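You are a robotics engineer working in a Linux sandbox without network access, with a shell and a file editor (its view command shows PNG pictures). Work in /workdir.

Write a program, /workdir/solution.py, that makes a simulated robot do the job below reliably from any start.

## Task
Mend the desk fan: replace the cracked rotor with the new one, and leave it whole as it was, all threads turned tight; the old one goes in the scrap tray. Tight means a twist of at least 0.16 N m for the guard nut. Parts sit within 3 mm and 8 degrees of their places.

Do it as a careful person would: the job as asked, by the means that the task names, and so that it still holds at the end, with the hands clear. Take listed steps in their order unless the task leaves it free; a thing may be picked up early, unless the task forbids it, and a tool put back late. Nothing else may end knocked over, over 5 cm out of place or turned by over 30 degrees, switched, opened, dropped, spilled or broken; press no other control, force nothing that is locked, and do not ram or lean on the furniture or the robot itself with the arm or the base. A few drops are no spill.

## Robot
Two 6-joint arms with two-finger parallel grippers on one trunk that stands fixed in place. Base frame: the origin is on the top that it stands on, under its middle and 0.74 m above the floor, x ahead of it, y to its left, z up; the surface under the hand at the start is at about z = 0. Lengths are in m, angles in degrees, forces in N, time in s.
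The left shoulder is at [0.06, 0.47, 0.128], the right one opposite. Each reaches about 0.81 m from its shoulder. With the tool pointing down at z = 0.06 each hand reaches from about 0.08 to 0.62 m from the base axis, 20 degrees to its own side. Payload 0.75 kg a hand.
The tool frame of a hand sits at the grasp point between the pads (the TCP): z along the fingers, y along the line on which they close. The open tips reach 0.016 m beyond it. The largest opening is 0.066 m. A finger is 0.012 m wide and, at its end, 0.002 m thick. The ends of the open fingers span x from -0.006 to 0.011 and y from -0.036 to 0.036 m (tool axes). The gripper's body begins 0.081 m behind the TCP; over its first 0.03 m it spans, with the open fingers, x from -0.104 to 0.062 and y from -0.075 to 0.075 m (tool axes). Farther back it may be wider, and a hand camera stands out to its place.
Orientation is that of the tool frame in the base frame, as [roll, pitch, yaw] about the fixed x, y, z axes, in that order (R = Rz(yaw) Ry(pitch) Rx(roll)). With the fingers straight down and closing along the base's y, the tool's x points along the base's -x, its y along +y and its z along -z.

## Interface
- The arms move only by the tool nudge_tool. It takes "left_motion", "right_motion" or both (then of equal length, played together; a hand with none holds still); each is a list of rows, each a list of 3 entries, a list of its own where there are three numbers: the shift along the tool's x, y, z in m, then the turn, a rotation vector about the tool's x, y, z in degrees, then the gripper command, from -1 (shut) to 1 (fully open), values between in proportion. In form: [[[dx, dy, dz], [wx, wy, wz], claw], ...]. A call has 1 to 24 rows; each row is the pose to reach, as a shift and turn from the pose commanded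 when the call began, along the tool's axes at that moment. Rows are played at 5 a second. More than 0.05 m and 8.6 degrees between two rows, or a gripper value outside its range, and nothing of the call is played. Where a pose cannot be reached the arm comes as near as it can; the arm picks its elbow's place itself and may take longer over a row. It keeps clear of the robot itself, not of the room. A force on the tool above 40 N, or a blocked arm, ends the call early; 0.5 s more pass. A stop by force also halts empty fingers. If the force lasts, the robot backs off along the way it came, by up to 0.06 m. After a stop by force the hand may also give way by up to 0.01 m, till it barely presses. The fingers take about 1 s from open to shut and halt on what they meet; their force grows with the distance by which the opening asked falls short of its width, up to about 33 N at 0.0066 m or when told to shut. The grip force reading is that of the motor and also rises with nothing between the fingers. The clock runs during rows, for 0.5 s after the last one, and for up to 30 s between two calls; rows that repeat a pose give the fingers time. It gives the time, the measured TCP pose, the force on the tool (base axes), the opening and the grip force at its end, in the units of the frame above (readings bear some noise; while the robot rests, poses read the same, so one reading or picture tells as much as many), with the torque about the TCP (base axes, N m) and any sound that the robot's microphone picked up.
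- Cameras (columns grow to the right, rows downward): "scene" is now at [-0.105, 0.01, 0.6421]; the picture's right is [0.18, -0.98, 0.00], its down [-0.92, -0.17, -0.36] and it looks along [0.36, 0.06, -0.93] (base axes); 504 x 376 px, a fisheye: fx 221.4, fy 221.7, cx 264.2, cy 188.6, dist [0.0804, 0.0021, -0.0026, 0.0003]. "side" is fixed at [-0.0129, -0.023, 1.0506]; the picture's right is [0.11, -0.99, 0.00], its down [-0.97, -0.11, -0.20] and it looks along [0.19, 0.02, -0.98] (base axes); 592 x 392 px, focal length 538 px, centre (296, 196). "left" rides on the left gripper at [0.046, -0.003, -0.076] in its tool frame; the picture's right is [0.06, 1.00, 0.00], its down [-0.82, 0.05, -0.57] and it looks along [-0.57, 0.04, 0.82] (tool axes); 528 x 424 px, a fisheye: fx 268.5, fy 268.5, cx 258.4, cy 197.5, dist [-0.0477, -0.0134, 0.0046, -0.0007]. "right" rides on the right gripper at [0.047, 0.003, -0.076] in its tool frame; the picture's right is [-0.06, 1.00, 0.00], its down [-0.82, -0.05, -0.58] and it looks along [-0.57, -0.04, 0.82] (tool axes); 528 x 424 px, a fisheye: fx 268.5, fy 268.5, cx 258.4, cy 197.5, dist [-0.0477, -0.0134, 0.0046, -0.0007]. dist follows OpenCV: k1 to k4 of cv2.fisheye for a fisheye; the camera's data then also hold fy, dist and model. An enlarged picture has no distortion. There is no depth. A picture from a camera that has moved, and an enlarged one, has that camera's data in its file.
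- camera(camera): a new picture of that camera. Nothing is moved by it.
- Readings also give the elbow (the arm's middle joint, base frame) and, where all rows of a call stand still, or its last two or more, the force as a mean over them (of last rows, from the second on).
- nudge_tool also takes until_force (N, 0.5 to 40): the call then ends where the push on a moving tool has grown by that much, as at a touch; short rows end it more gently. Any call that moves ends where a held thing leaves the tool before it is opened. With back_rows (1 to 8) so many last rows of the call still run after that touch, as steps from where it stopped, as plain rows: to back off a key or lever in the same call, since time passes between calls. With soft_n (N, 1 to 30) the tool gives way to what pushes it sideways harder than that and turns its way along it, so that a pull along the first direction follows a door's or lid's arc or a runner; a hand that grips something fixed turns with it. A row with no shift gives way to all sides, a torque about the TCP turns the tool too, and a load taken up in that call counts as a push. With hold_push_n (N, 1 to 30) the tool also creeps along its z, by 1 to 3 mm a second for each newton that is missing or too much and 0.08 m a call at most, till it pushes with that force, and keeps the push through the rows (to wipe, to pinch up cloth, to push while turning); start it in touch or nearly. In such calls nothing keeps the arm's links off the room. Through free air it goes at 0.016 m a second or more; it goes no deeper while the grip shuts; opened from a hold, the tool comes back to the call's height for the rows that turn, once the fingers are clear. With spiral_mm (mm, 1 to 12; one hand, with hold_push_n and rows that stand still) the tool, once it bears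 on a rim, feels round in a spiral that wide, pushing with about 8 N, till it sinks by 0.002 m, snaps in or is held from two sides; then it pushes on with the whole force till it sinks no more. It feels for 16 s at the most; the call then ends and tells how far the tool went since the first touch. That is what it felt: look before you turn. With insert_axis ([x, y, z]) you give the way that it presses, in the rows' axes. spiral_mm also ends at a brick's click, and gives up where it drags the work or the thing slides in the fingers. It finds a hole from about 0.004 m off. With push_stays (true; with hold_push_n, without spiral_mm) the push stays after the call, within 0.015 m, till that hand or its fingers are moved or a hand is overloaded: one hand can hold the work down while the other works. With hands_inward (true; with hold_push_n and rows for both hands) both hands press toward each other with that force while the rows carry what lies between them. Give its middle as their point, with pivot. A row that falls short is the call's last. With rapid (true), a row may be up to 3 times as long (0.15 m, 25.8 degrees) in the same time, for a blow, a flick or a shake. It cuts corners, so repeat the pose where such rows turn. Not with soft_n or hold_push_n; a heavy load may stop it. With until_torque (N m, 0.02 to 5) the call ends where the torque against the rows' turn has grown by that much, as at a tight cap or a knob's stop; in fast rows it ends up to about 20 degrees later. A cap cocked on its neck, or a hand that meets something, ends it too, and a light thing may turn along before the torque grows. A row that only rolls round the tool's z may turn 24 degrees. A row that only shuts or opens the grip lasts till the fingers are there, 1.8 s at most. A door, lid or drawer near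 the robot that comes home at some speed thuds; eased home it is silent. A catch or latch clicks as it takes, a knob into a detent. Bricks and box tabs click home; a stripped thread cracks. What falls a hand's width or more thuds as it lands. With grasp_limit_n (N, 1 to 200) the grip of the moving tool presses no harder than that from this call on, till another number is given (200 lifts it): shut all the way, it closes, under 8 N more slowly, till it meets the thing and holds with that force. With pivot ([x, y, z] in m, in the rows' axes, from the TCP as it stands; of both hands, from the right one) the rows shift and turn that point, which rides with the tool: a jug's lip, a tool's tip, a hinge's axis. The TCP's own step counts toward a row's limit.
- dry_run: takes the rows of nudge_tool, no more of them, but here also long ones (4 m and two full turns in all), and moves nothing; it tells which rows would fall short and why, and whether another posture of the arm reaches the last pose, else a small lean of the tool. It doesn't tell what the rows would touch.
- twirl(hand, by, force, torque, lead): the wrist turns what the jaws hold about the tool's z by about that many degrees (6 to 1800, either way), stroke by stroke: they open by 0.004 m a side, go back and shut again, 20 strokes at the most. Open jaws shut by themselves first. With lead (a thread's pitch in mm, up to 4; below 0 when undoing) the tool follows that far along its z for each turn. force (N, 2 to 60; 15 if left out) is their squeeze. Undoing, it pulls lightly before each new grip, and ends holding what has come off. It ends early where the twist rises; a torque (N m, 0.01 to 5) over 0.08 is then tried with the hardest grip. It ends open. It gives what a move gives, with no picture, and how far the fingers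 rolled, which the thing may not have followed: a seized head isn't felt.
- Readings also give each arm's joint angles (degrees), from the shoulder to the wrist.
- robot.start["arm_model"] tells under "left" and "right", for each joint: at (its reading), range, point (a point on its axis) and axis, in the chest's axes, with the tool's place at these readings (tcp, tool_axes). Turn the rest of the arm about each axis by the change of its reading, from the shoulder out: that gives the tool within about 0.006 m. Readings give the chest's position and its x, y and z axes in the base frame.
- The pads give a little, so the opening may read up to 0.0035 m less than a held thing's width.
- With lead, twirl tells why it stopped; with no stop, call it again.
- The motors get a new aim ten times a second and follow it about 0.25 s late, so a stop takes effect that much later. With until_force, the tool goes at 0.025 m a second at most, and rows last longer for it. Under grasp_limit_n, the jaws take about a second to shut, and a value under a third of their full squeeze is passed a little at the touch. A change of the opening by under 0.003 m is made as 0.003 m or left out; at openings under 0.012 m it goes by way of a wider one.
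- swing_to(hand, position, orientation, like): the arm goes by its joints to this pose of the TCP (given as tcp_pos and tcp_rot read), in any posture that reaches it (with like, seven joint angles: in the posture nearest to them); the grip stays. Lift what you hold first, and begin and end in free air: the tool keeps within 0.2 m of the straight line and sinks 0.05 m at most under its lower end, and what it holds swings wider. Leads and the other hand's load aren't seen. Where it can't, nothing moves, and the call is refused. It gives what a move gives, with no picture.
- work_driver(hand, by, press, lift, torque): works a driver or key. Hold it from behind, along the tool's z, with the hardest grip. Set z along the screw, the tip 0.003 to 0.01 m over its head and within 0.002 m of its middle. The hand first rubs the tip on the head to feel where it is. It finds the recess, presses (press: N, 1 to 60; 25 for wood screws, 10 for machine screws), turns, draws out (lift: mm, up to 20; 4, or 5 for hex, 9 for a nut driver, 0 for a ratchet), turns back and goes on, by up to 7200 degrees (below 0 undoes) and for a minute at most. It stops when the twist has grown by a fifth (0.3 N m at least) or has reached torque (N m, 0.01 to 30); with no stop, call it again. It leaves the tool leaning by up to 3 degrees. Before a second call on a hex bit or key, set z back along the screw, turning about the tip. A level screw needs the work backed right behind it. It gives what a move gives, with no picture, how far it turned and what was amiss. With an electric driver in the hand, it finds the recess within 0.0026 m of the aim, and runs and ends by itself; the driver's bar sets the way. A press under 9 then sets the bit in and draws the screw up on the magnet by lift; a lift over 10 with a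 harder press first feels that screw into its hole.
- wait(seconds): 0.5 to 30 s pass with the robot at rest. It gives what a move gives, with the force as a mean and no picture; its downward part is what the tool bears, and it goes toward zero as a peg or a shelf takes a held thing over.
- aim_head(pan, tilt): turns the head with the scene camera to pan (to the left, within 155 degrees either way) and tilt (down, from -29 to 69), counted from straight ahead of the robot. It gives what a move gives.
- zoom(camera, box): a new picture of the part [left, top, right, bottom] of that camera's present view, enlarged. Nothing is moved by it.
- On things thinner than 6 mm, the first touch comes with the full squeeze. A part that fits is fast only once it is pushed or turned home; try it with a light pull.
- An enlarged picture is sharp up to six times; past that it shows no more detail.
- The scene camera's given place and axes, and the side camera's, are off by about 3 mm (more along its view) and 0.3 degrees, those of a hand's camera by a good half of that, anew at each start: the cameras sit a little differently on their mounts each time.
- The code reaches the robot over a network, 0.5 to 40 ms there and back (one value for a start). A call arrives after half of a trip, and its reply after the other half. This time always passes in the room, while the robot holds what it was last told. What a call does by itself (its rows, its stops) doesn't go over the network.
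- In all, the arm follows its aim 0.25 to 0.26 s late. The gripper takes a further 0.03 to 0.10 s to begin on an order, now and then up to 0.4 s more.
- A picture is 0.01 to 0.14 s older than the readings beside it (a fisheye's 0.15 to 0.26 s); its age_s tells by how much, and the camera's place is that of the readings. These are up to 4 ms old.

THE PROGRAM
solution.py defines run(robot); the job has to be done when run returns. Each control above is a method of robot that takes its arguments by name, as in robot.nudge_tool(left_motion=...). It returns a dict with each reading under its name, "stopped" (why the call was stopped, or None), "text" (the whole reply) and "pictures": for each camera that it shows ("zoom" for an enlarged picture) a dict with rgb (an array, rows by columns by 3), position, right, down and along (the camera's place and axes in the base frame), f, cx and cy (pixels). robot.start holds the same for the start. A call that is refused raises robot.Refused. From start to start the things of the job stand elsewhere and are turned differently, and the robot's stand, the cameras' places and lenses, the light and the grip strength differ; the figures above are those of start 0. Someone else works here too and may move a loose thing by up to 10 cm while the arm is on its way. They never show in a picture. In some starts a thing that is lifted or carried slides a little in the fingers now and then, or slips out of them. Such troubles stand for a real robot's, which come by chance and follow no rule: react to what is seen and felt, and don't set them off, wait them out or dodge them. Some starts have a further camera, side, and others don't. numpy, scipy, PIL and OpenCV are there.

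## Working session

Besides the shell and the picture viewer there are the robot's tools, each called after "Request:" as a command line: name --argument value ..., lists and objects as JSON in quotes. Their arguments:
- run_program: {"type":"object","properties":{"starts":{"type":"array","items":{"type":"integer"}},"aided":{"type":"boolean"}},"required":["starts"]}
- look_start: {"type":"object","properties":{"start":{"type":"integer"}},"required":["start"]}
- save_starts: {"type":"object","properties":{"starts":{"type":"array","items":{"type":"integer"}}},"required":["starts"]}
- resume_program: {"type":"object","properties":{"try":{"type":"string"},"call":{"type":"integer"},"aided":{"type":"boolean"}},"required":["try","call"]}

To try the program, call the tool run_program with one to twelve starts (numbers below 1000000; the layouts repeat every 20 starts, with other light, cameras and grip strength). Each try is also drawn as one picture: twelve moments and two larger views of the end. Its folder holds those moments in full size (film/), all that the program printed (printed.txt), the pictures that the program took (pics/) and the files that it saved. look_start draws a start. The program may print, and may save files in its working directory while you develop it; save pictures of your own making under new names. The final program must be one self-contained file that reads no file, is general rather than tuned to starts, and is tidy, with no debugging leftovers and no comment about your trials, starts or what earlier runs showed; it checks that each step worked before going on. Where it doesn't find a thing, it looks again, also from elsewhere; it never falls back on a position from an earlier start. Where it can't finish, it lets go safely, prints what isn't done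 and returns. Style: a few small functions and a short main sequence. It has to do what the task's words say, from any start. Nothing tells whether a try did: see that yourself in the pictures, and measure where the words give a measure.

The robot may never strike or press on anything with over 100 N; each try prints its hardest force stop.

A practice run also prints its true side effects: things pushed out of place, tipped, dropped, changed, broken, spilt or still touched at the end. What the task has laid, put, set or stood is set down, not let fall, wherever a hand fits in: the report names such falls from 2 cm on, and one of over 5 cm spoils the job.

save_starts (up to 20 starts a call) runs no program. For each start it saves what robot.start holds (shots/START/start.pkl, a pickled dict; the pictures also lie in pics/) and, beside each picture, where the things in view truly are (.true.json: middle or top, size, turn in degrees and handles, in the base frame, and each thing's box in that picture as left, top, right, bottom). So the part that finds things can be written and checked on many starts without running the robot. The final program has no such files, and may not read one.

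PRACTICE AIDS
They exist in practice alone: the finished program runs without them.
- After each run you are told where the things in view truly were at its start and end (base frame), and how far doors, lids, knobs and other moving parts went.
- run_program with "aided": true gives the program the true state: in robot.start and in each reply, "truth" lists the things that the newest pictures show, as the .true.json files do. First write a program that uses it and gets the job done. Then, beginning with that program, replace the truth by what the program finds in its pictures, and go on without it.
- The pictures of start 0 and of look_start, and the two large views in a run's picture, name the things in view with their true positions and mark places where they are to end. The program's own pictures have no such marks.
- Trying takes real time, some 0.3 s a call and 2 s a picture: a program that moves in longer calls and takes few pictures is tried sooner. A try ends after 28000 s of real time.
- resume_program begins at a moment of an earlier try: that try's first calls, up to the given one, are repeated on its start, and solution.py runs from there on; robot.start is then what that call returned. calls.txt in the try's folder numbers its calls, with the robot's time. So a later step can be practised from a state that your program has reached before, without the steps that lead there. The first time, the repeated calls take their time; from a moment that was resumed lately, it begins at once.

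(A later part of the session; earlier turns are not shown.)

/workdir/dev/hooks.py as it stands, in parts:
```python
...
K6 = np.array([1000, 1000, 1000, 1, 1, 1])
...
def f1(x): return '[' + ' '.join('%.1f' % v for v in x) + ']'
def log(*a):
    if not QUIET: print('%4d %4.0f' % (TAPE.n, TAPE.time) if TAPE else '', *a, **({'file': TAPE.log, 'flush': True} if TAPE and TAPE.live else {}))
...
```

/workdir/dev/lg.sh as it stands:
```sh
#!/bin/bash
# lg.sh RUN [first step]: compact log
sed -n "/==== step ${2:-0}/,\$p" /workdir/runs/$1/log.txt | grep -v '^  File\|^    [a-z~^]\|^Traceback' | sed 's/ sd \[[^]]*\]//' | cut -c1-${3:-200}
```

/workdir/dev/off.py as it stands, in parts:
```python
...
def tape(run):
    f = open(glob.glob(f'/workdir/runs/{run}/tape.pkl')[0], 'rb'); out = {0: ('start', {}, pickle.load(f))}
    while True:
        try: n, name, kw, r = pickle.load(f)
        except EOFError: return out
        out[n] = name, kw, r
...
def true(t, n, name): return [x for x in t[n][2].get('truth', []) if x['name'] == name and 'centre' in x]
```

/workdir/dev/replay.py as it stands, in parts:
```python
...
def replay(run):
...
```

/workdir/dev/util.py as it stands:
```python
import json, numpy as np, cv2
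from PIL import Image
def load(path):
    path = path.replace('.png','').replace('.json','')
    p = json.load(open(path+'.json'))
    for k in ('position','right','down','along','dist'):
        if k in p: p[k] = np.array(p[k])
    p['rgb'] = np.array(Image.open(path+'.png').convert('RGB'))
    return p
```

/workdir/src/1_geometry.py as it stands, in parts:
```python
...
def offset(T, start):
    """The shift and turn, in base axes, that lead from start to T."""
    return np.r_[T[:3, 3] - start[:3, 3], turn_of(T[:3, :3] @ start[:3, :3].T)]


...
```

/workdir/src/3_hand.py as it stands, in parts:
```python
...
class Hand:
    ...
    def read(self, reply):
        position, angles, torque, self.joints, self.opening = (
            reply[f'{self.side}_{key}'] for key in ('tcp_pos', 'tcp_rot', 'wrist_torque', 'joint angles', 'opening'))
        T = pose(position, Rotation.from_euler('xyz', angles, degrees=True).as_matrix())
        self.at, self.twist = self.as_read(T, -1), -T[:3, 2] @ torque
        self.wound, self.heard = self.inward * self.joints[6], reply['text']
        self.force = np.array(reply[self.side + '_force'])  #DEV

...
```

View /tmp/m.png

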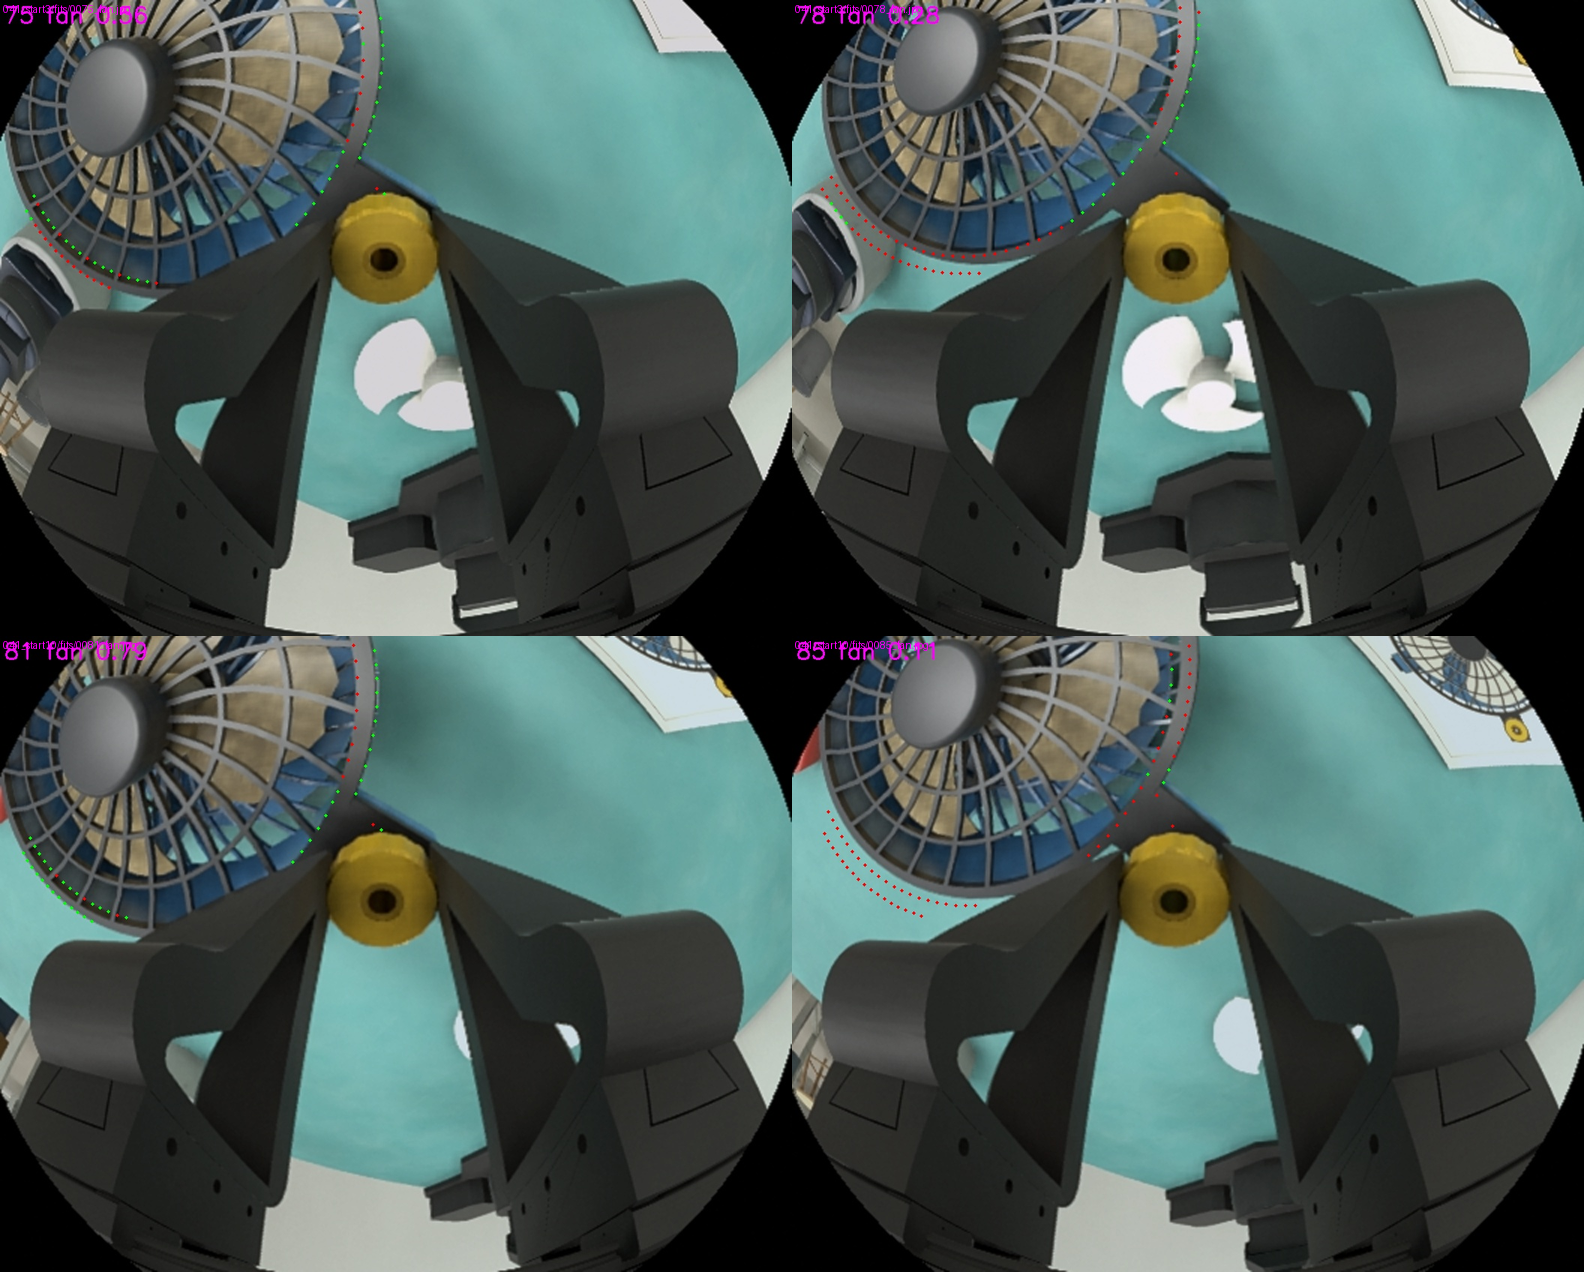

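```bash
cd /workdir; cat dev/replay.py dev/off.py; grep -h behind runs/04[01]*/log.txt | awk '{print $1, $4, $5}' | tr '\n' ';'
```

```text
"""replay(run): runs that try's own solution.py on its tape; gives the fit calls (n, view, part, guess, args, T, q)."""
exec(open('/workdir/dev/off.py').read())
def replay(run):
    t = tape(run); ns = {'__name__': 'old'}; calls = []
    exec(compile(open(f'/workdir/runs/{run}/solution.py').read(), 'old', 'exec'), ns)
    class Fake:
        live = False; time = 0; truth = []; aided = 'truth' in t[0][2]
        class Refused(Exception): pass
        def __init__(s): s.start = unpacked(t[0][2]); s.n = 0
        def __getattr__(s, name):
            def call(**kw):
                s.n += 1
                if s.n not in t or t[s.n][0] != name: raise SystemExit
                r = unpacked(t[s.n][2])
                if r['pictures']: s.truth = r.get('truth') or []
                return r
            return call
    ns['TAPE'] = f = Fake(); ns['QUIET'] = True; ns['log_fit'] = lambda *a: None
    old = ns['fit']
    def fit(view, part, guess, *a, **k):
        T, q = old(view, part, guess, *a, **k); calls.append((f.n, view, part, guess, a, T, q, f.truth)); return T, q
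    ns['fit'] = fit
    try: ns['_run'](f)
    except (SystemExit, ns['Trouble']): pass
    return calls
import sys, pickle, glob, re, json, time, os; sys.path.insert(0,'/workdir/dev')
for f in sorted(glob.glob('/workdir/src/*.py')) + ['/workdir/dev/hooks.py']: exec(compile(open(f).read(), f, 'exec'))
from util import load; from draw import *
def start(i): return pickle.load(open(f'/workdir/shots/{i}/start.pkl','rb'))
def things(i): return json.load(open(glob.glob(f'/workdir/shots/{i}/pics/*scene.true.json')[0]))['things']
def tape(run):
    f = open(glob.glob(f'/workdir/runs/{run}/tape.pkl')[0], 'rb'); out = {0: ('start', {}, pickle.load(f))}
    while True:
        try: n, name, kw, r = pickle.load(f)
        except EOFError: return out
        out[n] = name, kw, r
def pic(t, n): return list(unpacked(t[n][2])['pictures'].values())[0]
def true(t, n, name): return [x for x in t[n][2].get('truth', []) if x['name'] == name and 'centre' in x]
64 [1.4 10.7];151 [0.6 9.7];428 [5.6 8.2];523 [8.4 10.1];64 [1.2 11.2];154 [2.1 10.8];517 [6.2 8.6];633 [3.8 8.3];67 [3.2 14.4];154 [2.1 14.2];464 [4.5 7.8];561 [9.1 10.4];65 [1.9 11.0];158 [1.0 15.2];516 [6.8 8.4];629 [6.2 8.8];85 [7.4 11.7];133 [9.7 12.7];78 [1.6 13.7];177 [1.1 12.5];78 [6.2 11.3];119 [6.1 11.1];80 [4.4 11.0];180 [0.7 10.1];77 [1.3 10.6];181 [3.2 10.6];604 [8.6 8.7];739 [5.7 8.8];82 [1.5 10.8];189 [0.8 11.5];499 [7.6 8.4];607 [5.1 6.3];80 [1.3 9.4];178 [0.6 11.0];469 [7.4 9.6];582 [8.3 9.2];82 [3.4 10.8];182 [0.7 14.0];
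```

```bash
cd /workdir; cat > dev/e_pairs.py <<'EOF'
exec(open('/workdir/dev/replay.py').read())
out=[]
for run in sorted(os.path.basename(r) for r in glob.glob('runs/04[01]*')):
    L=open(f'runs/{run}/log.txt').read().split('\n')
    ns=[(int(l.split()[0]), L[i+1]) for i,l in enumerate(L) if ' behind ' in l]
    calls=replay(run)
    for n,tr in ns:
        i=[k for k,c in enumerate(calls) if c[0]==n][-1]
        a,b=calls[i-1],calls[i]
        def st(v):
            d=dict(vars(v)); d['hand']=True; return d
        out.append((run,n,st(a[1]),st(b[1]),a[5],b[5],a[6],b[6],a[3],tr))
        print(run,a[0],n,'%.2f %.2f'%(a[6],b[6]),f1(offset(b[1].tool,a[1].tool)*K6),tr[10:150])
pickle.dump(out,open('/tmp/pairs.pkl','wb'))
EOF
time python3 dev/e_pairs.py
```

```text
The fan is mended.
040_start0 61 64 0.72 0.74 [0.4 0.3 11.2 1.6 -0.6 0.5]     true [('k fan', [0.18, -0.024, 0.053], -94.0, 0), ('d nut', [0.174, -0.113, 0.124], 69.0, 1)]
040_start0 148 151 0.82 0.74 [-0.1 0.1 9.6 -1.2 -0.5 0.8]     true [('k fan', [0.183, -0.023, 0.053], -93.0, 0), ('d nut', [0.189, 0.066, 0.122], 67.0, 3)]
040_start0 423 428 0.91 0.85 [-0.7 -0.8 8.6 1.4 -0.3 -0.9]     true [('k fan', [0.182, -0.026, 0.056], -91.0, 3), ('d nut', [0.181, -0.112, 0.12], 99.0, 3)]
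040_start0 517 523 0.73 0.74 [0.1 1.1 9.9 -1.6 -0.5 -0.3]     true [('k fan', [0.181, -0.021, 0.057], -91.0, 4), ('d nut', [0.183, 0.065, 0.121], 84.0, 4)]
Trouble in fitting the new rotor: the rotor has missed the shaft
The fan is mended.
040_start1 61 64 0.94 0.94 [-0.0 -0.2 11.0 1.2 -0.6 0.3]     true [('k fan', [0.291, 0.003, 0.053], -126.0, 0), ('d nut', [0.238, -0.07, 0.124], 32.0, 1)]
040_start1 150 154 0.80 0.84 [-0.6 -1.4 10.9 -1.4 -0.6 0.3]     true [('k fan', [0.301, 0.006, 0.053], -118.0, 0), ('d nut', [0.342, 0.083, 0.123], 43.0, 1)]
040_start1 511 517 0.94 0.90 [-0.3 0.4 8.8 1.0 -0.7 -0.8]     true [('k fan', [0.301, 0.005, 0.056], -116.0, 3), ('d nut', [0.263, -0.073, 0.12], 58.0, 3)]
040_start1 627 633 0.65 0.75 [-2.6 0.8 8.6 -1.0 -0.5 -0.5]     true [('k fan', [0.3, 0.018, 0.056], -115.0, 3), ('d nut', [0.338, 0.096, 0.119], 64.0, 3)]
The fan is mended.
040_start19 64 67 0.63 0.65 [-0.6 -0.6 14.2 1.8 -1.1 0.5]     true [('k fan', [0.204, -0.071, 0.053], -49.0, 0), ('d nut', [0.264, -0.138, 0.127], 115.0, 2)]
040_start19 150 154 0.85 0.86 [-0.3 -0.4 13.8 -1.6 -0.3 0.2]     true [('k fan', [0.201, -0.072, 0.053], -45.0, 0), ('d nut', [0.138, -0.009, 0.126], 116.0, 0)]
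040_start19 459 464 0.76 0.68 [-0.8 -0.7 7.8 1.0 -0.7 -0.4]     true [('k fan', [0.201, -0.078, 0.056], -45.0, 3), ('d nut', [0.263, -0.139, 0.119], 146.0, 3)]
040_start19 554 561 0.95 0.94 [1.1 0.6 10.0 -1.3 -0.3 -0.3]     true [('k fan', [0.202, -0.077, 0.057], -44.0, 4), ('d nut', [0.14, -0.017, 0.121], 156.0, 4)]
Trouble in fitting the new rotor: the rotor has missed the shaft
The fan is mended.
040_start2 62 65 0.87 0.91 [0.2 -0.3 11.0 1.6 -1.0 0.6]     true [('k fan', [0.274, -0.087, 0.053], -110.0, 0), ('d nut', [0.242, -0.171, 0.124], 57.0, 0)]
040_start2 154 158 0.87 0.88 [-0.6 -0.9 15.0 -1.4 -0.6 -0.1]     true [('k fan', [0.282, -0.088, 0.053], -109.0, 0), ('d nut', [0.31, -0.004, 0.129], 46.0, 1)]
040_start2 511 516 0.95 0.93 [-1.1 -1.6 8.7 1.1 -0.6 -0.6]     true [('k fan', [0.281, -0.091, 0.056], -107.0, 3), ('d nut', [0.255, -0.173, 0.12], 86.0, 3)]
040_start2 622 629 0.68 0.70 [-3.6 -0.3 8.6 -0.4 -0.1 -1.0]     true [('k fan', [0.27, -0.09, 0.057], -106.0, 4), ('d nut', [0.296, -0.007, 0.12], 58.0, 4)]
Trouble in taking the right nut off: the nut is still on its thread
Trouble in taking the right nut off: the nut is still on its thread
Trouble in taking the right nut off: the nut is not where it was
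Trouble in taking the right nut off: the nut is not where it was
Trouble in taking the right nut off: the nut is not where it was
Not done: taking the right nut off, taking the left nut off, taking the guard off, scrapping the cracked rotor, fitting the new rotor, fitting the guard, doing up the right nut, doing up the left nut
041_start10 81 85 0.79 0.11 [-0.2 -0.1 11.7 1.1 -0.6 0.7]     true [('k fan', [0.329, 0.068, 0.053], -87.0, 0), ('d nut', [0.334, -0.021, 0.126], 67.0, 0)]
041_start10 129 133 0.06 0.10 [-6.1 4.3 12.6 1.2 -0.4 1.4]     true [('k fan', [0.421, -0.017, 0.053], -172.0, 0), ('d nut', [0.327, -0.027, 0.124], -16.0, 1)]
Trouble in scrapping the cracked rotor: out of reach
Trouble in clearing away: out of reach
Trouble in clearing away: out of reach
Trouble in clearing away: out of reach
Trouble in scrapping the cracked rotor: out of reach
Trouble in clearing away: out of reach
Trouble in clearing away: out of reach
Trouble in clearing away: out of reach
Trouble in scrapping the cracked rotor: out of reach
Trouble in clearing away: out of reach
Trouble in clearing away: out of reach
Trouble in clearing away: out of reach
Trouble in scrapping the cracked rotor: out of reach
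Trouble in clearing away: out of reach
Trouble in clearing away: out of reach
Trouble in clearing away: out of reach
Trouble in scrapping the cracked rotor: out of reach
Trouble in clearing away: out of reach
Trouble in clearing away: out of reach
Trouble in clearing away: out of reach
Not done: scrapping the cracked rotor, fitting the new rotor, fitting the guard, doing up the right nut, doing up the left nut
041_start11 74 78 0.65 0.71 [-2.4 0.7 13.5 1.6 -0.6 0.6]     true [('k fan', [0.237, -0.025, 0.053], -44.0, 0), ('d nut', [0.3, -0.086, 0.126], 118.0, 2)]
041_start11 173 177 0.80 0.87 [-0.7 -0.1 12.5 -1.5 -0.5 0.6]     true [('k fan', [0.233, -0.026, 0.053], -36.0, 0), ('d nut', [0.16, 0.027, 0.126], 128.0, 1)]
Trouble in taking the right nut off: the nut is still on its thread
Trouble in taking the right nut off: the nut is still on its thread
Trouble in taking the right nut off: the fan is not where it was
Trouble in taking the right nut off: the fan is not where it was
Trouble in taking the right nut off: the fan is not where it was
Not done: taking the right nut off, taking the left nut off, taking the guard off, scrapping the cracked rotor, fitting the new rotor, fitting the guard, doing up the right nut, doing up the left nut
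041_start3 75 78 0.56 0.28 [0.0 -0.5 11.5 1.4 -0.7 0.7]     true [('k fan', [0.202, -0.034, 0.053], -76.0, 0), ('d nut', [0.224, -0.121, 0.124], 94.0, 2)]
041_start3 116 119 0.30 0.27 [-3.6 1.0 11.4 1.5 -0.3 2.0]     true [('k fan', [0.254, -0.04, 0.053], -111.0, 0), ('d nut', [0.225, -0.123, 0.122], 64.0, 2)]
Trouble in scrapping the cracked rotor: out of reach
Trouble in clearing away: out of reach
Trouble in clearing away: out of reach
Trouble in clearing away: out of reach
Trouble in scrapping the cracked rotor: out of reach
Trouble in clearing away: out of reach
Trouble in clearing away: out of reach
Trouble in clearing away: out of reach
Trouble in scrapping the cracked rotor: out of reach
Trouble in clearing away: out of reach
Trouble in clearing away: out of reach
Trouble in clearing away: out of reach
Trouble in scrapping the cracked rotor: out of reach
Trouble in clearing away: out of reach
Trouble in clearing away: out of reach
Trouble in clearing away: out of reach
Trouble in scrapping the cracked rotor: out of reach
Trouble in clearing away: out of reach
Trouble in clearing away: out of reach
Trouble in clearing away: out of reach
Not done: scrapping the cracked rotor, fitting the new rotor, fitting the guard, doing up the right nut, doing up the left nut
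041_start4 76 80 0.52 0.75 [-0.3 -0.2 11.0 1.0 -1.0 0.6]     true [('k fan', [0.341, -0.043, 0.053], -79.0, 0), ('d nut', [0.359, -0.131, 0.123], 86.0, 1)]
041_start4 176 180 0.94 0.93 [0.2 2.5 10.3 -0.5 -0.2 0.5]     true [('k fan', [0.378, -0.048, 0.053], -59.0, 0), ('d nut', [0.332, 0.032, 0.123], 71.0, 1)]
Trouble in scrapping the cracked rotor: the cracked rotor has slipped
Trouble in clearing away: out of reach
Trouble in clearing away: out of reach
Trouble in clearing away: out of reach
Trouble in scrapping the cracked rotor: the cracked rotor is not to be seen
Trouble in clearing away: the cracked rotor has slipped
The fan is mended.
041_start6 74 77 0.94 0.92 [-1.0 0.2 11.1 1.5 -0.4 0.5]     true [('k fan', [0.268, -0.04, 0.053], -136.0, 0), ('d nut', [0.201, -0.102, 0.124], 18.0, 1)]
041_start6 177 181 0.85 0.84 [-1.2 -0.4 10.3 -1.0 -0.4 0.2]     true [('k fan', [0.27, -0.04, 0.053], -136.0, 0), ('d nut', [0.333, 0.021, 0.123], 28.0, 1)]
041_start6 599 604 0.85 0.86 [-0.4 0.9 8.8 1.6 -0.4 -0.2]     true [('k fan', [0.267, -0.041, 0.056], -136.0, 3), ('d nut', [0.204, -0.101, 0.12], 39.0, 3)]
041_start6 732 739 0.69 0.79 [-5.0 -0.6 8.7 -1.0 -0.2 -0.6]     true [('k fan', [0.272, -0.028, 0.056], -139.0, 3), ('d nut', [0.337, 0.029, 0.12], 60.0, 3)]
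The fan is mended.
041_start7 79 82 0.83 0.61 [-2.3 0.3 11.1 1.0 -0.6 0.7]     true [('k fan', [0.3, -0.024, 0.053], -95.0, 0), ('d nut', [0.29, -0.114, 0.124], 68.0, 1)]
041_start7 185 189 0.91 0.91 [-0.6 0.5 11.3 -0.8 -0.5 0.3]     true [('k fan', [0.334, -0.026, 0.053], -76.0, 0), ('d nut', [0.312, 0.062, 0.124], 64.0, 1)]
041_start7 493 499 0.84 0.83 [-1.7 0.0 8.7 1.1 -0.9 0.0]     true [('k fan', [0.336, -0.032, 0.057], -81.0, 4), ('d nut', [0.351, -0.116, 0.121], 83.0, 4)]
041_start7 601 607 0.85 0.86 [-0.9 -0.0 6.4 -1.0 -0.5 -0.6]     true [('k fan', [0.34, -0.034, 0.055], -77.0, 2), ('d nut', [0.321, 0.052, 0.118], 92.0, 2)]
The fan is mended.
041_start8 77 80 0.86 0.86 [-0.6 -0.1 9.5 1.2 -0.3 0.6]     true [('k fan', [0.205, 0.031, 0.053], -97.0, 0), ('d nut', [0.194, -0.058, 0.123], 73.0, 2)]
041_start8 175 178 0.94 0.88 [-0.3 0.5 11.1 -1.5 -0.7 0.2]     true [('k fan', [0.208, 0.033, 0.053], -93.0, 0), ('d nut', [0.214, 0.122, 0.124], 64.0, 2)]
041_start8 463 469 0.95 0.94 [0.5 -0.9 9.8 1.7 -0.6 -0.6]     true [('k fan', [0.208, 0.028, 0.057], -93.0, 4), ('d nut', [0.204, -0.058, 0.121], 98.0, 4)]
041_start8 577 582 0.87 0.84 [0.4 0.3 9.2 -1.7 -0.7 -0.5]     true [('k fan', [0.221, 0.032, 0.057], -85.0, 4), ('d nut', [0.215, 0.118, 0.121], 81.0, 4)]
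Trouble in doing up the right nut: the fan is not where it was
Trouble in doing up the right nut: the fan is not where it was
Trouble in doing up the right nut: the fan is not where it was
Trouble in doing up the right nut: the fan is not where it was
Trouble in doing up the right nut: the fan is not where it was
Not done: doing up the right nut, doing up the left nut
041_start9 78 82 0.60 0.67 [-0.7 -0.3 10.4 0.8 -0.7 0.3]     true [('k fan', [0.309, -0.012, 0.053], -58.0, 0), ('d nut', [0.356, -0.09, 0.123], 101.0, 1)]
041_start9 178 182 0.93 0.95 [0.3 0.9 13.7 -1.4 -0.8 0.4]     true [('k fan', [0.307, -0.01, 0.053], -62.0, 0), ('d nut', [0.265, 0.07, 0.126], 107.0, 1)]
real	5m52.997s
user	5m57.625s
sys	0m12.688s
```

```bash
cd /workdir; dev/lg.sh 041_start4 1 180 | awk '$1<=182'; dev/lg.sh 041_start7 1 180 | awk '$1<=190'
```

```text
 105  163 ==== step 1 taking the left nut off
 108  164   fit fan S q 0.85 n 283 d [-1.6 -1.4 -2.8 -0.2 0.4 -2.3] at [344.8 -38.0 96.2] y-78 t0.4 TRUE [341.0 -43.0 53.0] y-79.0 t0
 110  167   free ahead 0.282
 110  167   spot [138.0 -131.0 0.0] margin 0.010
 110  167   spot [372.0 187.0 0.0] margin 0.011
 114  175   fit fan l q 0.84 n 140 d [-5.3 -8.6 0.5 -0.7 -0.2 1.0] at [321.5 41.6 99.5] y-77 t0.7 TRUE [341.0 -43.0 53.0] y-79.0 t0
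 114  175   tilt left [-0.2 -0.6 0.0]
 115  178   settle 1 [-0.4 -1.1 -0.7 -0.3 -0.3 0.2] bias [-0.3 -0.8 3.5 -0.2 -0.2 0.1]
 116  178   fit fan l q 0.82 n 116 d [-0.6 -0.1 0.3 -0.2 0.4 0.2] at [320.7 42.4 99.8] y-77 t0.5 TRUE [341.0 -43.0 53.0] y-79.0 t0
 117  180   settle 1 [0.9 -1.1 0.8 -0.4 -0.1 -0.2] bias [0.3 -1.6 4.1 -0.5 -0.3 -0.0]
 121  184   fit nut l q 0.98 n 42 d [4.1 -2.9 1.0 -0.0 0.0 -0.0] at [324.1 40.8 99.7] y-20 t0.0 TRUE [324.0 46.0 106.0] y-79.0 t0
 123  189   settle 2 [0.4 0.5 -0.0 0.0 -0.1 0.0] bias [1.5 -1.9 6.8 -0.7 -0.4 -0.0]
 125  193   stroke -285 j7 -142.6 twist -0.04 [321.7 37.7 122.8] 0.0245 [-4.4  5.  -0.7]
 129  198   fit nut l q 1.00 n 48 d [1.2 -0.3 0.5 0.0 0.0 -0.0] at [324.8 39.0 100.7] y-20 t0.0 TRUE [325.0 44.0 107.0] y-158.0 t0
 130  200   settle 1 [-0.0 0.2 -1.5 0.0 0.0 0.1] bias [1.5 -1.7 5.7 -0.7 -0.4 0.0]
 132  205   stroke -285 j7 -142.7 twist -0.04 [323.5 35.6 124.7] 0.0241 [ 0.6 -4.2  4.8]
 136  210   fit nut l q 1.00 n 45 d [1.2 -1.0 -0.1 -0.0 0.0 0.0] at [326.2 35.9 101.6] y-20 t0.0 TRUE [326.0 41.0 108.0] y125.0 t0
 137  212   settle 1 [-0.2 -0.3 1.1 -0.2 -0.2 0.1] bias [1.4 -1.9 6.5 -0.8 -0.6 0.1]
 139  216   stroke -285 j7 -142.3 twist -0.02 [325.1 34.2 123.6] 0.0245 [-7.5 11.4 -3.2]
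 143  222   fit nut l q 1.00 n 48 d [0.9 -0.2 1.1 0.0 -0.0 -0.0] at [327.3 34.6 101.9] y-20 t0.0 TRUE [327.0 40.0 109.0] y46.0 t0
 144  224   settle 1 [-0.7 0.5 -1.2 0.2 0.2 -0.0] bias [0.9 -1.6 5.7 -0.7 -0.5 0.1]
 146  228   stroke -285 j7 -142.1 twist -0.05 [324.9 30.9 125.2] 0.0239 [-4.6  5.2  1.2]
 150  234   fit nut l q 0.98 n 48 d [1.2 0.1 0.0 -0.0 -0.0 -0.0] at [328.0 32.3 102.6] y-20 t0.0 TRUE [328.0 37.0 110.0] y-31.0 t0
 151  236   settle 1 [0.5 -0.1 -1.6 0.2 0.2 -0.0] bias [1.2 -1.6 4.6 -0.5 -0.3 0.1]
 153  240   stroke -285 j7 -142.7 twist -0.07 [325.7 29.8 127.1] 0.0241 [ 0.2 -3.1  7.5]
 157  245   fit nut l q 0.98 n 42 d [1.4 -0.1 -0.4 -0.0 0.0 0.0] at [328.6 30.4 103.6] y-20 t0.0 TRUE [329.0 35.0 110.0] y-112.0 t0
 158  248   settle 1 [-0.2 -0.8 0.5 -0.2 -0.1 -0.0] bias [1.1 -2.2 4.9 -0.7 -0.4 0.1]
 160  252   stroke -285 j7 -142.4 twist -0.02 [327.4 28.4 125.3] 0.0245 [-8.  11.3 -1.7]
 164  257   fit nut l q 1.00 n 47 d [2.0 -0.3 1.6 -0.0 0.0 -0.0] at [329.7 29.3 104.0] y-20 t0.0 TRUE [330.0 34.0 111.0] y173.0 t0
 165  259   settle 1 [0.7 -0.0 1.9 -0.2 -0.2 -0.0] bias [1.6 -2.2 6.3 -0.8 -0.6 0.1]
 167  264   stroke -285 j7 -142.8 twist -0.04 [329.0 27.5 125.1] 0.0241 [-9.  13.4  0.4]
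 171  269   fit nut l q 1.00 n 43 d [1.7 -1.1 2.4 -0.0 0.0 -0.0] at [330.4 27.0 105.0] y-46 t0.0 TRUE [331.0 32.0 112.0] y97.0 t0
 173  273   settle 2 [-0.2 0.4 -0.2 0.1 0.1 -0.1] bias [1.4 -1.9 4.4 -0.6 -0.4 0.1]
 175  278   stroke -336 j7 -168.4 twist -0.04 [330.7 24.2 126.5] 0.0245 [ 0.1 -1.8  2.5]
 176  278   fit fan l q 0.94 n 80 d [1.6 2.7 -0.0 0.1 -0.1 22.5] at [332.3 26.9 99.8] y-55 t0.3 TRUE [378.0 -48.0 53.0] y-59.0 t0
 180  282   fit fan l q 0.93 n 83 d [-1.2 -1.8 -4.4 0.5 0.2 -3.1] at [331.0 25.1 100.4] y-58 t0.5 TRUE [378.0 -48.0 53.0] y-59.0 t0
 180  282   behind [0.7 10.1] [-0.1  1.3 -8.8]
 181  282     true [('k fan', [0.378, -0.048, 0.053], -59.0, 0), ('d nut', [0.332, 0.032, 0.123], 71.0, 1)]
 108  175 ==== step 1 taking the left nut off
 111  176   fit fan S q 0.84 n 281 d [-1.0 -3.4 1.0 -0.3 0.1 -4.3] at [301.9 -24.3 100.0] y-94 t0.3 TRUE [300.0 -24.0 53.0] y-95.0 t0
 113  179   free ahead 0.243
 113  179   spot [114.0 -152.0 0.0] margin 0.010
 113  179   spot [138.0 133.0 0.0] margin 0.012
 117  187   fit fan l q 0.84 n 202 d [0.2 4.2 -3.6 1.5 -0.7 -1.7] at [309.2 69.6 95.4] y-96 t1.7 TRUE [300.0 -24.0 53.0] y-95.0 t0
 117  187   tilt left [1.4 0.9 0.0]
 119  192   settle 2 [1.3 -0.2 -0.1 -0.1 -0.1 -0.0] bias [0.2 -0.4 2.4 -0.2 -0.1 -0.0]
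 120  192   fit fan l q 0.81 n 125 d [-0.2 0.2 3.0 0.1 0.2 0.2] at [307.8 67.6 98.3] y-96 t0.3 TRUE [300.0 -24.0 53.0] y-95.0 t0
 121  194   settle 1 [0.3 0.1 0.9 -0.1 0.1 0.1] bias [0.4 -0.4 3.1 -0.2 -0.1 0.1]
 125  199   fit nut l q 1.00 n 44 d [3.9 -3.5 2.5 -0.0 0.0 -0.0] at [311.0 65.1 98.0] y-21 t0.0 TRUE [307.0 65.0 106.0] y-95.0 t0
 127  203   settle 2 [-0.2 0.7 -0.5 0.2 0.1 0.1] bias [1.1 0.1 3.4 -0.3 -0.2 0.2]
 129  207   stroke -285 j7 -142.5 twist -0.01 [310.8 64.5 121.2] 0.0241 [-2.6  3.5  1.5]
 133  213   fit nut l q 0.98 n 48 d [1.5 0.8 -0.4 -0.0 0.0 0.0] at [312.2 65.2 98.4] y-20 t0.0 TRUE [309.0 65.0 107.0] y-171.0 t0
 135  217   settle 2 [0.1 -0.6 0.7 -0.1 -0.1 -0.1] bias [0.5 -1.6 5.0 -0.5 -0.3 0.1]
 137  222   stroke -285 j7 -143.1 twist -0.03 [312.4 64.9 120.9] 0.0244 [-7.9 16.4 -4.2]
 141  228   fit nut l q 1.00 n 44 d [1.7 -0.2 1.2 -0.0 0.0 -0.0] at [314.1 64.7 99.6] y-21 t0.0 TRUE [310.0 65.0 108.0] y110.0 t0
 143  232   settle 2 [-0.1 -0.8 -0.7 0.1 0.2 -0.1] bias [-0.0 -1.8 2.2 -0.2 -0.0 0.1]
 145  237   stroke -285 j7 -142.5 twist -0.05 [313.4 65.1 122.1] 0.0242 [-8.2 15.  -1.7]
 149  243   fit nut l q 1.00 n 41 d [2.7 -0.2 0.4 -0.0 0.0 -0.0] at [316.1 64.9 100.1] y-20 t0.0 TRUE [311.0 65.0 109.0] y35.0 t0
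 153  251   settle 4 [-0.6 -0.1 -1.9 -0.0 0.0 0.1] bias [0.6 -0.6 2.1 -0.3 -0.1 0.2]
 155  256   stroke -285 j7 -142.5 twist -0.03 [314.1 63.1 123.6] 0.0241 [-1.9 -0.3  2.6]
 159  261   fit nut l q 1.00 n 48 d [0.5 0.4 -0.3 -0.0 0.0 0.0] at [315.8 64.8 100.6] y-20 t0.0 TRUE [312.0 65.0 110.0] y-45.0 t0
 160  264   settle 1 [-0.6 -0.2 -0.2 0.1 0.2 -0.0] bias [0.2 -0.7 2.0 -0.2 0.0 0.2]
 162  268   stroke -285 j7 -142.6 twist -0.02 [314.7 64.0 122.8] 0.0245 [-0.2  0.8  6.1]
 166  273   fit nut l q 0.98 n 46 d [2.0 0.5 1.2 -0.0 0.0 -0.0] at [316.7 64.5 101.6] y-20 t0.0 TRUE [313.0 64.0 110.0] y-119.0 t0
 166  273   settle 0 [0.4 0.7 -1.9 0.2 -0.1 0.1] bias [0.2 -0.7 2.0 -0.2 0.0 0.2]
 168  278   stroke -285 j7 -142.4 twist -0.06 [315.0 65.8 127.2] 0.0241 [  8.1 -12.8   0. ]
 172  284   fit nut l q 1.00 n 44 d [2.7 -0.9 -1.3 -0.0 0.0 0.0] at [317.8 64.9 103.5] y-20 t0.0 TRUE [313.0 66.0 111.0] y162.0 t0
 174  288   settle 2 [-0.3 0.8 -2.0 0.2 0.2 -0.0] bias [0.9 -0.5 2.0 -0.3 -0.1 0.2]
 176  293   stroke -285 j7 -142.8 twist -0.07 [314.9 61.4 126.0] 0.023 [-9.6 11.8  1.1]
 180  299   fit nut l q 0.95 n 41 d [0.8 1.3 -0.5 0.0 0.0 0.0] at [315.7 62.6 103.1] y-45 t0.0 TRUE [313.0 62.0 112.0] y87.0 t0
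 182  304   settle 2 [1.1 -0.0 1.6 -0.1 -0.3 -0.1] bias [0.7 -1.0 3.7 -0.3 -0.2 -0.0]
 184  308   stroke -336 j7 -168.7 twist 0.00 [315.2 62.8 124.5] 0.0242 [-4.   6.1  2.5]
 185  308   fit fan l q 0.91 n 82 d [3.6 -0.3 -0.6 0.1 -0.1 23.2] at [318.8 62.5 97.7] y-73 t0.2 TRUE [334.0 -26.0 53.0] y-76.0 t0
 189  312   fit fan l q 0.91 n 82 d [-3.1 -1.6 -5.0 0.5 1.0 -5.2] at [315.7 60.9 98.5] y-78 t1.3 TRUE [334.0 -26.0 53.0] y-76.0 t0
 189  312   behind [0.8 11.5] [-0.7  1.8 -8.9]
 190  312     true [('k fan', [0.334, -0.026, 0.053], -76.0, 0), ('d nut', [0.312, 0.062, 0.124], 64.0, 1)]
```

```bash
cd /workdir; cat > dev/e_drift.py <<'EOF'
exec(open('/workdir/dev/off.py').read())
for run in sys.argv[1:]:
    t=tape(run); last=None; print(run)
    L={}
    for l in open(f'runs/{run}/log.txt'):
        if 'stroke' in l or '====' in l: L[int(l.split()[0])]=l.strip()[9:90]
    for n in sorted(t):
        f=true(t,n,'desk fan')
        if f:
            s=np.r_[np.array(f[0]['centre'][:2])*1000,f[0]['yaw']]
            if last is None or np.abs(s-last).max()>1.5 :
                print(n,t[n][0],f1(s),f[0]['tilt'],L.get(n,'')); last=s; continue
        if n in L and '===' in L[n]: print(n,L[n])
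EOF
python3 dev/e_drift.py 041_start7 041_start4 041_start8
```

```text
041_start7
0 start [301.0 -21.0 -90.0] 0 
30 nudge_tool [300.0 -22.0 -92.0] 0 
64 nudge_tool [300.0 -24.0 -93.0] 0 
77 nudge_tool [300.0 -24.0 -95.0] 0 
108 ==== step 1 taking the left nut off
129 nudge_tool [303.0 -25.0 -94.0] 0   stroke -285 j7 -142.5 twist -0.01 [310.8 64.5 121.2] 0.0241 [-2.6  3.5  1.5]
145 nudge_tool [307.0 -25.0 -93.0] 0   stroke -285 j7 -142.5 twist -0.05 [313.4 65.1 122.1] 0.0242 [-8.2 15.  -1.7]
155 nudge_tool [318.0 -25.0 -86.0] 0   stroke -285 j7 -142.5 twist -0.03 [314.1 63.1 123.6] 0.0241 [-1.9 -0.3  2.6]
162 nudge_tool [320.0 -25.0 -85.0] 0   stroke -285 j7 -142.6 twist -0.02 [314.7 64.0 122.8] 0.0245 [-0.2  0.8  6.1]
168 nudge_tool [324.0 -24.0 -83.0] 0   stroke -285 j7 -142.4 twist -0.06 [315.0 65.8 127.2] 0.0241 [  8.1 -12.8   0. ]
176 nudge_tool [333.0 -24.0 -77.0] 1   stroke -285 j7 -142.8 twist -0.07 [314.9 61.4 126.0] 0.023 [-9.6 11.8  1.1]
183 nudge_tool [334.0 -26.0 -76.0] 0 
216 ==== step 2 taking the guard off
260 ==== step 3 scrapping the cracked rotor
275 nudge_tool [335.0 -27.0 -78.0] 0 
291 nudge_tool [337.0 -29.0 -80.0] 1 
332 ==== step 4 fitting the new rotor
388 ==== step 5 fitting the guard
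450 ==== step 6 doing up the right nut
498 nudge_tool [336.0 -31.0 -81.0] 3 
501 nudge_tool [339.0 -34.0 -78.0] 0 
555 nudge_tool [341.0 -35.0 -78.0] 0 
560 ==== step 7 doing up the left nut
640 nudge_tool [343.0 -36.0 -77.0] 0   stroke 280 j7 139.9 twist 0.05 [327.3 52.8 120.8] 0.0241 [-6.3 13.2  0.3]
657 nudge_tool [345.0 -37.0 -76.0] 0   stroke 280 j7 139.6 twist 0.04 [327.1 51.7 119.1] 0.0245 [-1.9  3.9  3.3]
041_start4
0 start [343.0 -41.0 -76.0] 0 
36 nudge_tool [342.0 -42.0 -78.0] 0 
105 ==== step 1 taking the left nut off
125 nudge_tool [350.0 -42.0 -73.0] 0   stroke -285 j7 -142.6 twist -0.04 [321.7 37.7 122.8] 0.0245 [-4.4  5.  -0.7]
132 nudge_tool [356.0 -44.0 -71.0] 1   stroke -285 j7 -142.7 twist -0.04 [323.5 35.6 124.7] 0.0241 [ 0.6 -4.2  4.8]
139 nudge_tool [362.0 -44.0 -67.0] 0   stroke -285 j7 -142.3 twist -0.02 [325.1 34.2 123.6] 0.0245 [-7.5 11.4 -3.2]
146 nudge_tool [368.0 -43.0 -64.0] 1   stroke -285 j7 -142.1 twist -0.05 [324.9 30.9 125.2] 0.0239 [-4.6  5.2  1.2]
153 nudge_tool [370.0 -45.0 -62.0] 0   stroke -285 j7 -142.7 twist -0.07 [325.7 29.8 127.1] 0.0241 [ 0.2 -3.1  7.5]
160 nudge_tool [374.0 -45.0 -61.0] 0   stroke -285 j7 -142.4 twist -0.02 [327.4 28.4 125.3] 0.0245 [-8.  11.3 -1.7]
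167 nudge_tool [377.0 -45.0 -59.0] 0   stroke -285 j7 -142.8 twist -0.04 [329.0 27.5 125.1] 0.0241 [-9.  13.4  0.4]
175 nudge_tool [378.0 -48.0 -59.0] 0   stroke -336 j7 -168.4 twist -0.04 [330.7 24.2 126.5] 0.0245 [ 0.1 -1.8  2.5]
206 ==== step 2 taking the guard off
246 ==== step 3 scrapping the cracked rotor
041_start8
0 start [206.0 27.0 -97.0] 0 
34 nudge_tool [206.0 29.0 -96.0] 0  stroke -285 j7 -142.4 twist 0.02 [194.5 -60.1 125.7] 0.0242 [2.7 3.6 3.5]
69 nudge_tool [205.0 31.0 -97.0] 0  stroke -285 j7 -142.4 twist -0.01 [193.3 -58.7 129.8] 0.0246 [ 0.  -0.9  4.2]
105 ==== step 1 taking the left nut off
160 nudge_tool [207.0 32.0 -95.0] 0   stroke -285 j7 -141.9 twist -0.05 [219.0 126.2 123.7] 0.0248 [-1.7  3.2  4.2]
174 nudge_tool [208.0 33.0 -93.0] 0   stroke -336 j7 -168.0 twist -0.01 [218.0 126.6 126.2] 0.0246 [-2.4  6.5  3.3]
204 ==== step 2 taking the guard off
244 ==== step 3 scrapping the cracked rotor
315 ==== step 4 fitting the new rotor
367 ==== step 5 fitting the guard
420 ==== step 6 doing up the right nut
467 nudge_tool [208.0 31.0 -93.0] 1 
468 nudge_tool [208.0 28.0 -93.0] 4 
471 nudge_tool [209.0 30.0 -92.0] 0 
479 nudge_tool [211.0 29.0 -91.0] 0   stroke 280 j7 139.4 twist 0.05 [204.7 -59.5 127.3] 0.0242 [-0.1 -1.6  2.6]
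493 nudge_tool [213.0 28.0 -89.0] 0   stroke 280 j7 139.8 twist 0.09 [211.1 -60.9 126.1] 0.0246 [-2.4 -4.2  0.2]
500 nudge_tool [215.0 28.0 -87.0] 0   stroke 280 j7 139.7 twist 0.04 [215.4 -60.1 126.3] 0.0241 [1.7 0.  3.7]
509 nudge_tool [218.0 28.0 -87.0] 0   stroke 280 j7 140.0 twist 0.06 [219.1 -59.6 126.6] 0.0242 [ 0.7 -0.4  2.4]
520 nudge_tool [221.0 28.0 -86.0] 0   stroke 280 j7 139.3 twist 0.12 [222.6 -59.1 124.9] 0.0242 [-0.1  1.4  2.2]
528 nudge_tool [223.0 28.0 -85.0] 0   stroke 280 j7 16.9 twist -0.25 [225.7 -64.2 127.0] 0.0241 [-4.  -7.9 -5.1]
536 ==== step 7 doing up the left nut
581 nudge_tool [221.0 32.0 -85.0] 4 
584 nudge_tool [222.0 30.0 -86.0] 0 
619 nudge_tool [222.0 30.0 -84.0] 0 
```

```bash
cd /workdir; ls runs/041_start10 runs/041_start10/film | head -40; cat runs/041_start10/printed.txt | tail -8; ls runs/*.* 2>/dev/null | tail
```

```text
runs/041_start10:
calls.txt
film
film.png
fits
log.txt
pics
printed.txt
solution.py
state0.pkl
tape.pkl

runs/041_start10/film:
00_0s.png
01_17s.png
02_42s.png
03_78s.png
04_103s.png
05_130s.png
06_163s.png
07_192s.png
08_239s.png
09_295s.png
10_344s.png
11_389s.png
Trouble in taking the right nut off: the nut is still on its thread
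Trouble in taking the right nut off: the nut is still on its thread
Trouble in taking the right nut off: the nut is not where it was
Trouble in taking the right nut off: the nut is not where it was
Trouble in taking the right nut off: the nut is not where it was
Not done: taking the right nut off, taking the left nut off, taking the guard off, scrapping the cracked rotor, fitting the new rotor, fitting the guard, doing up the right nut, doing up the left nut
```

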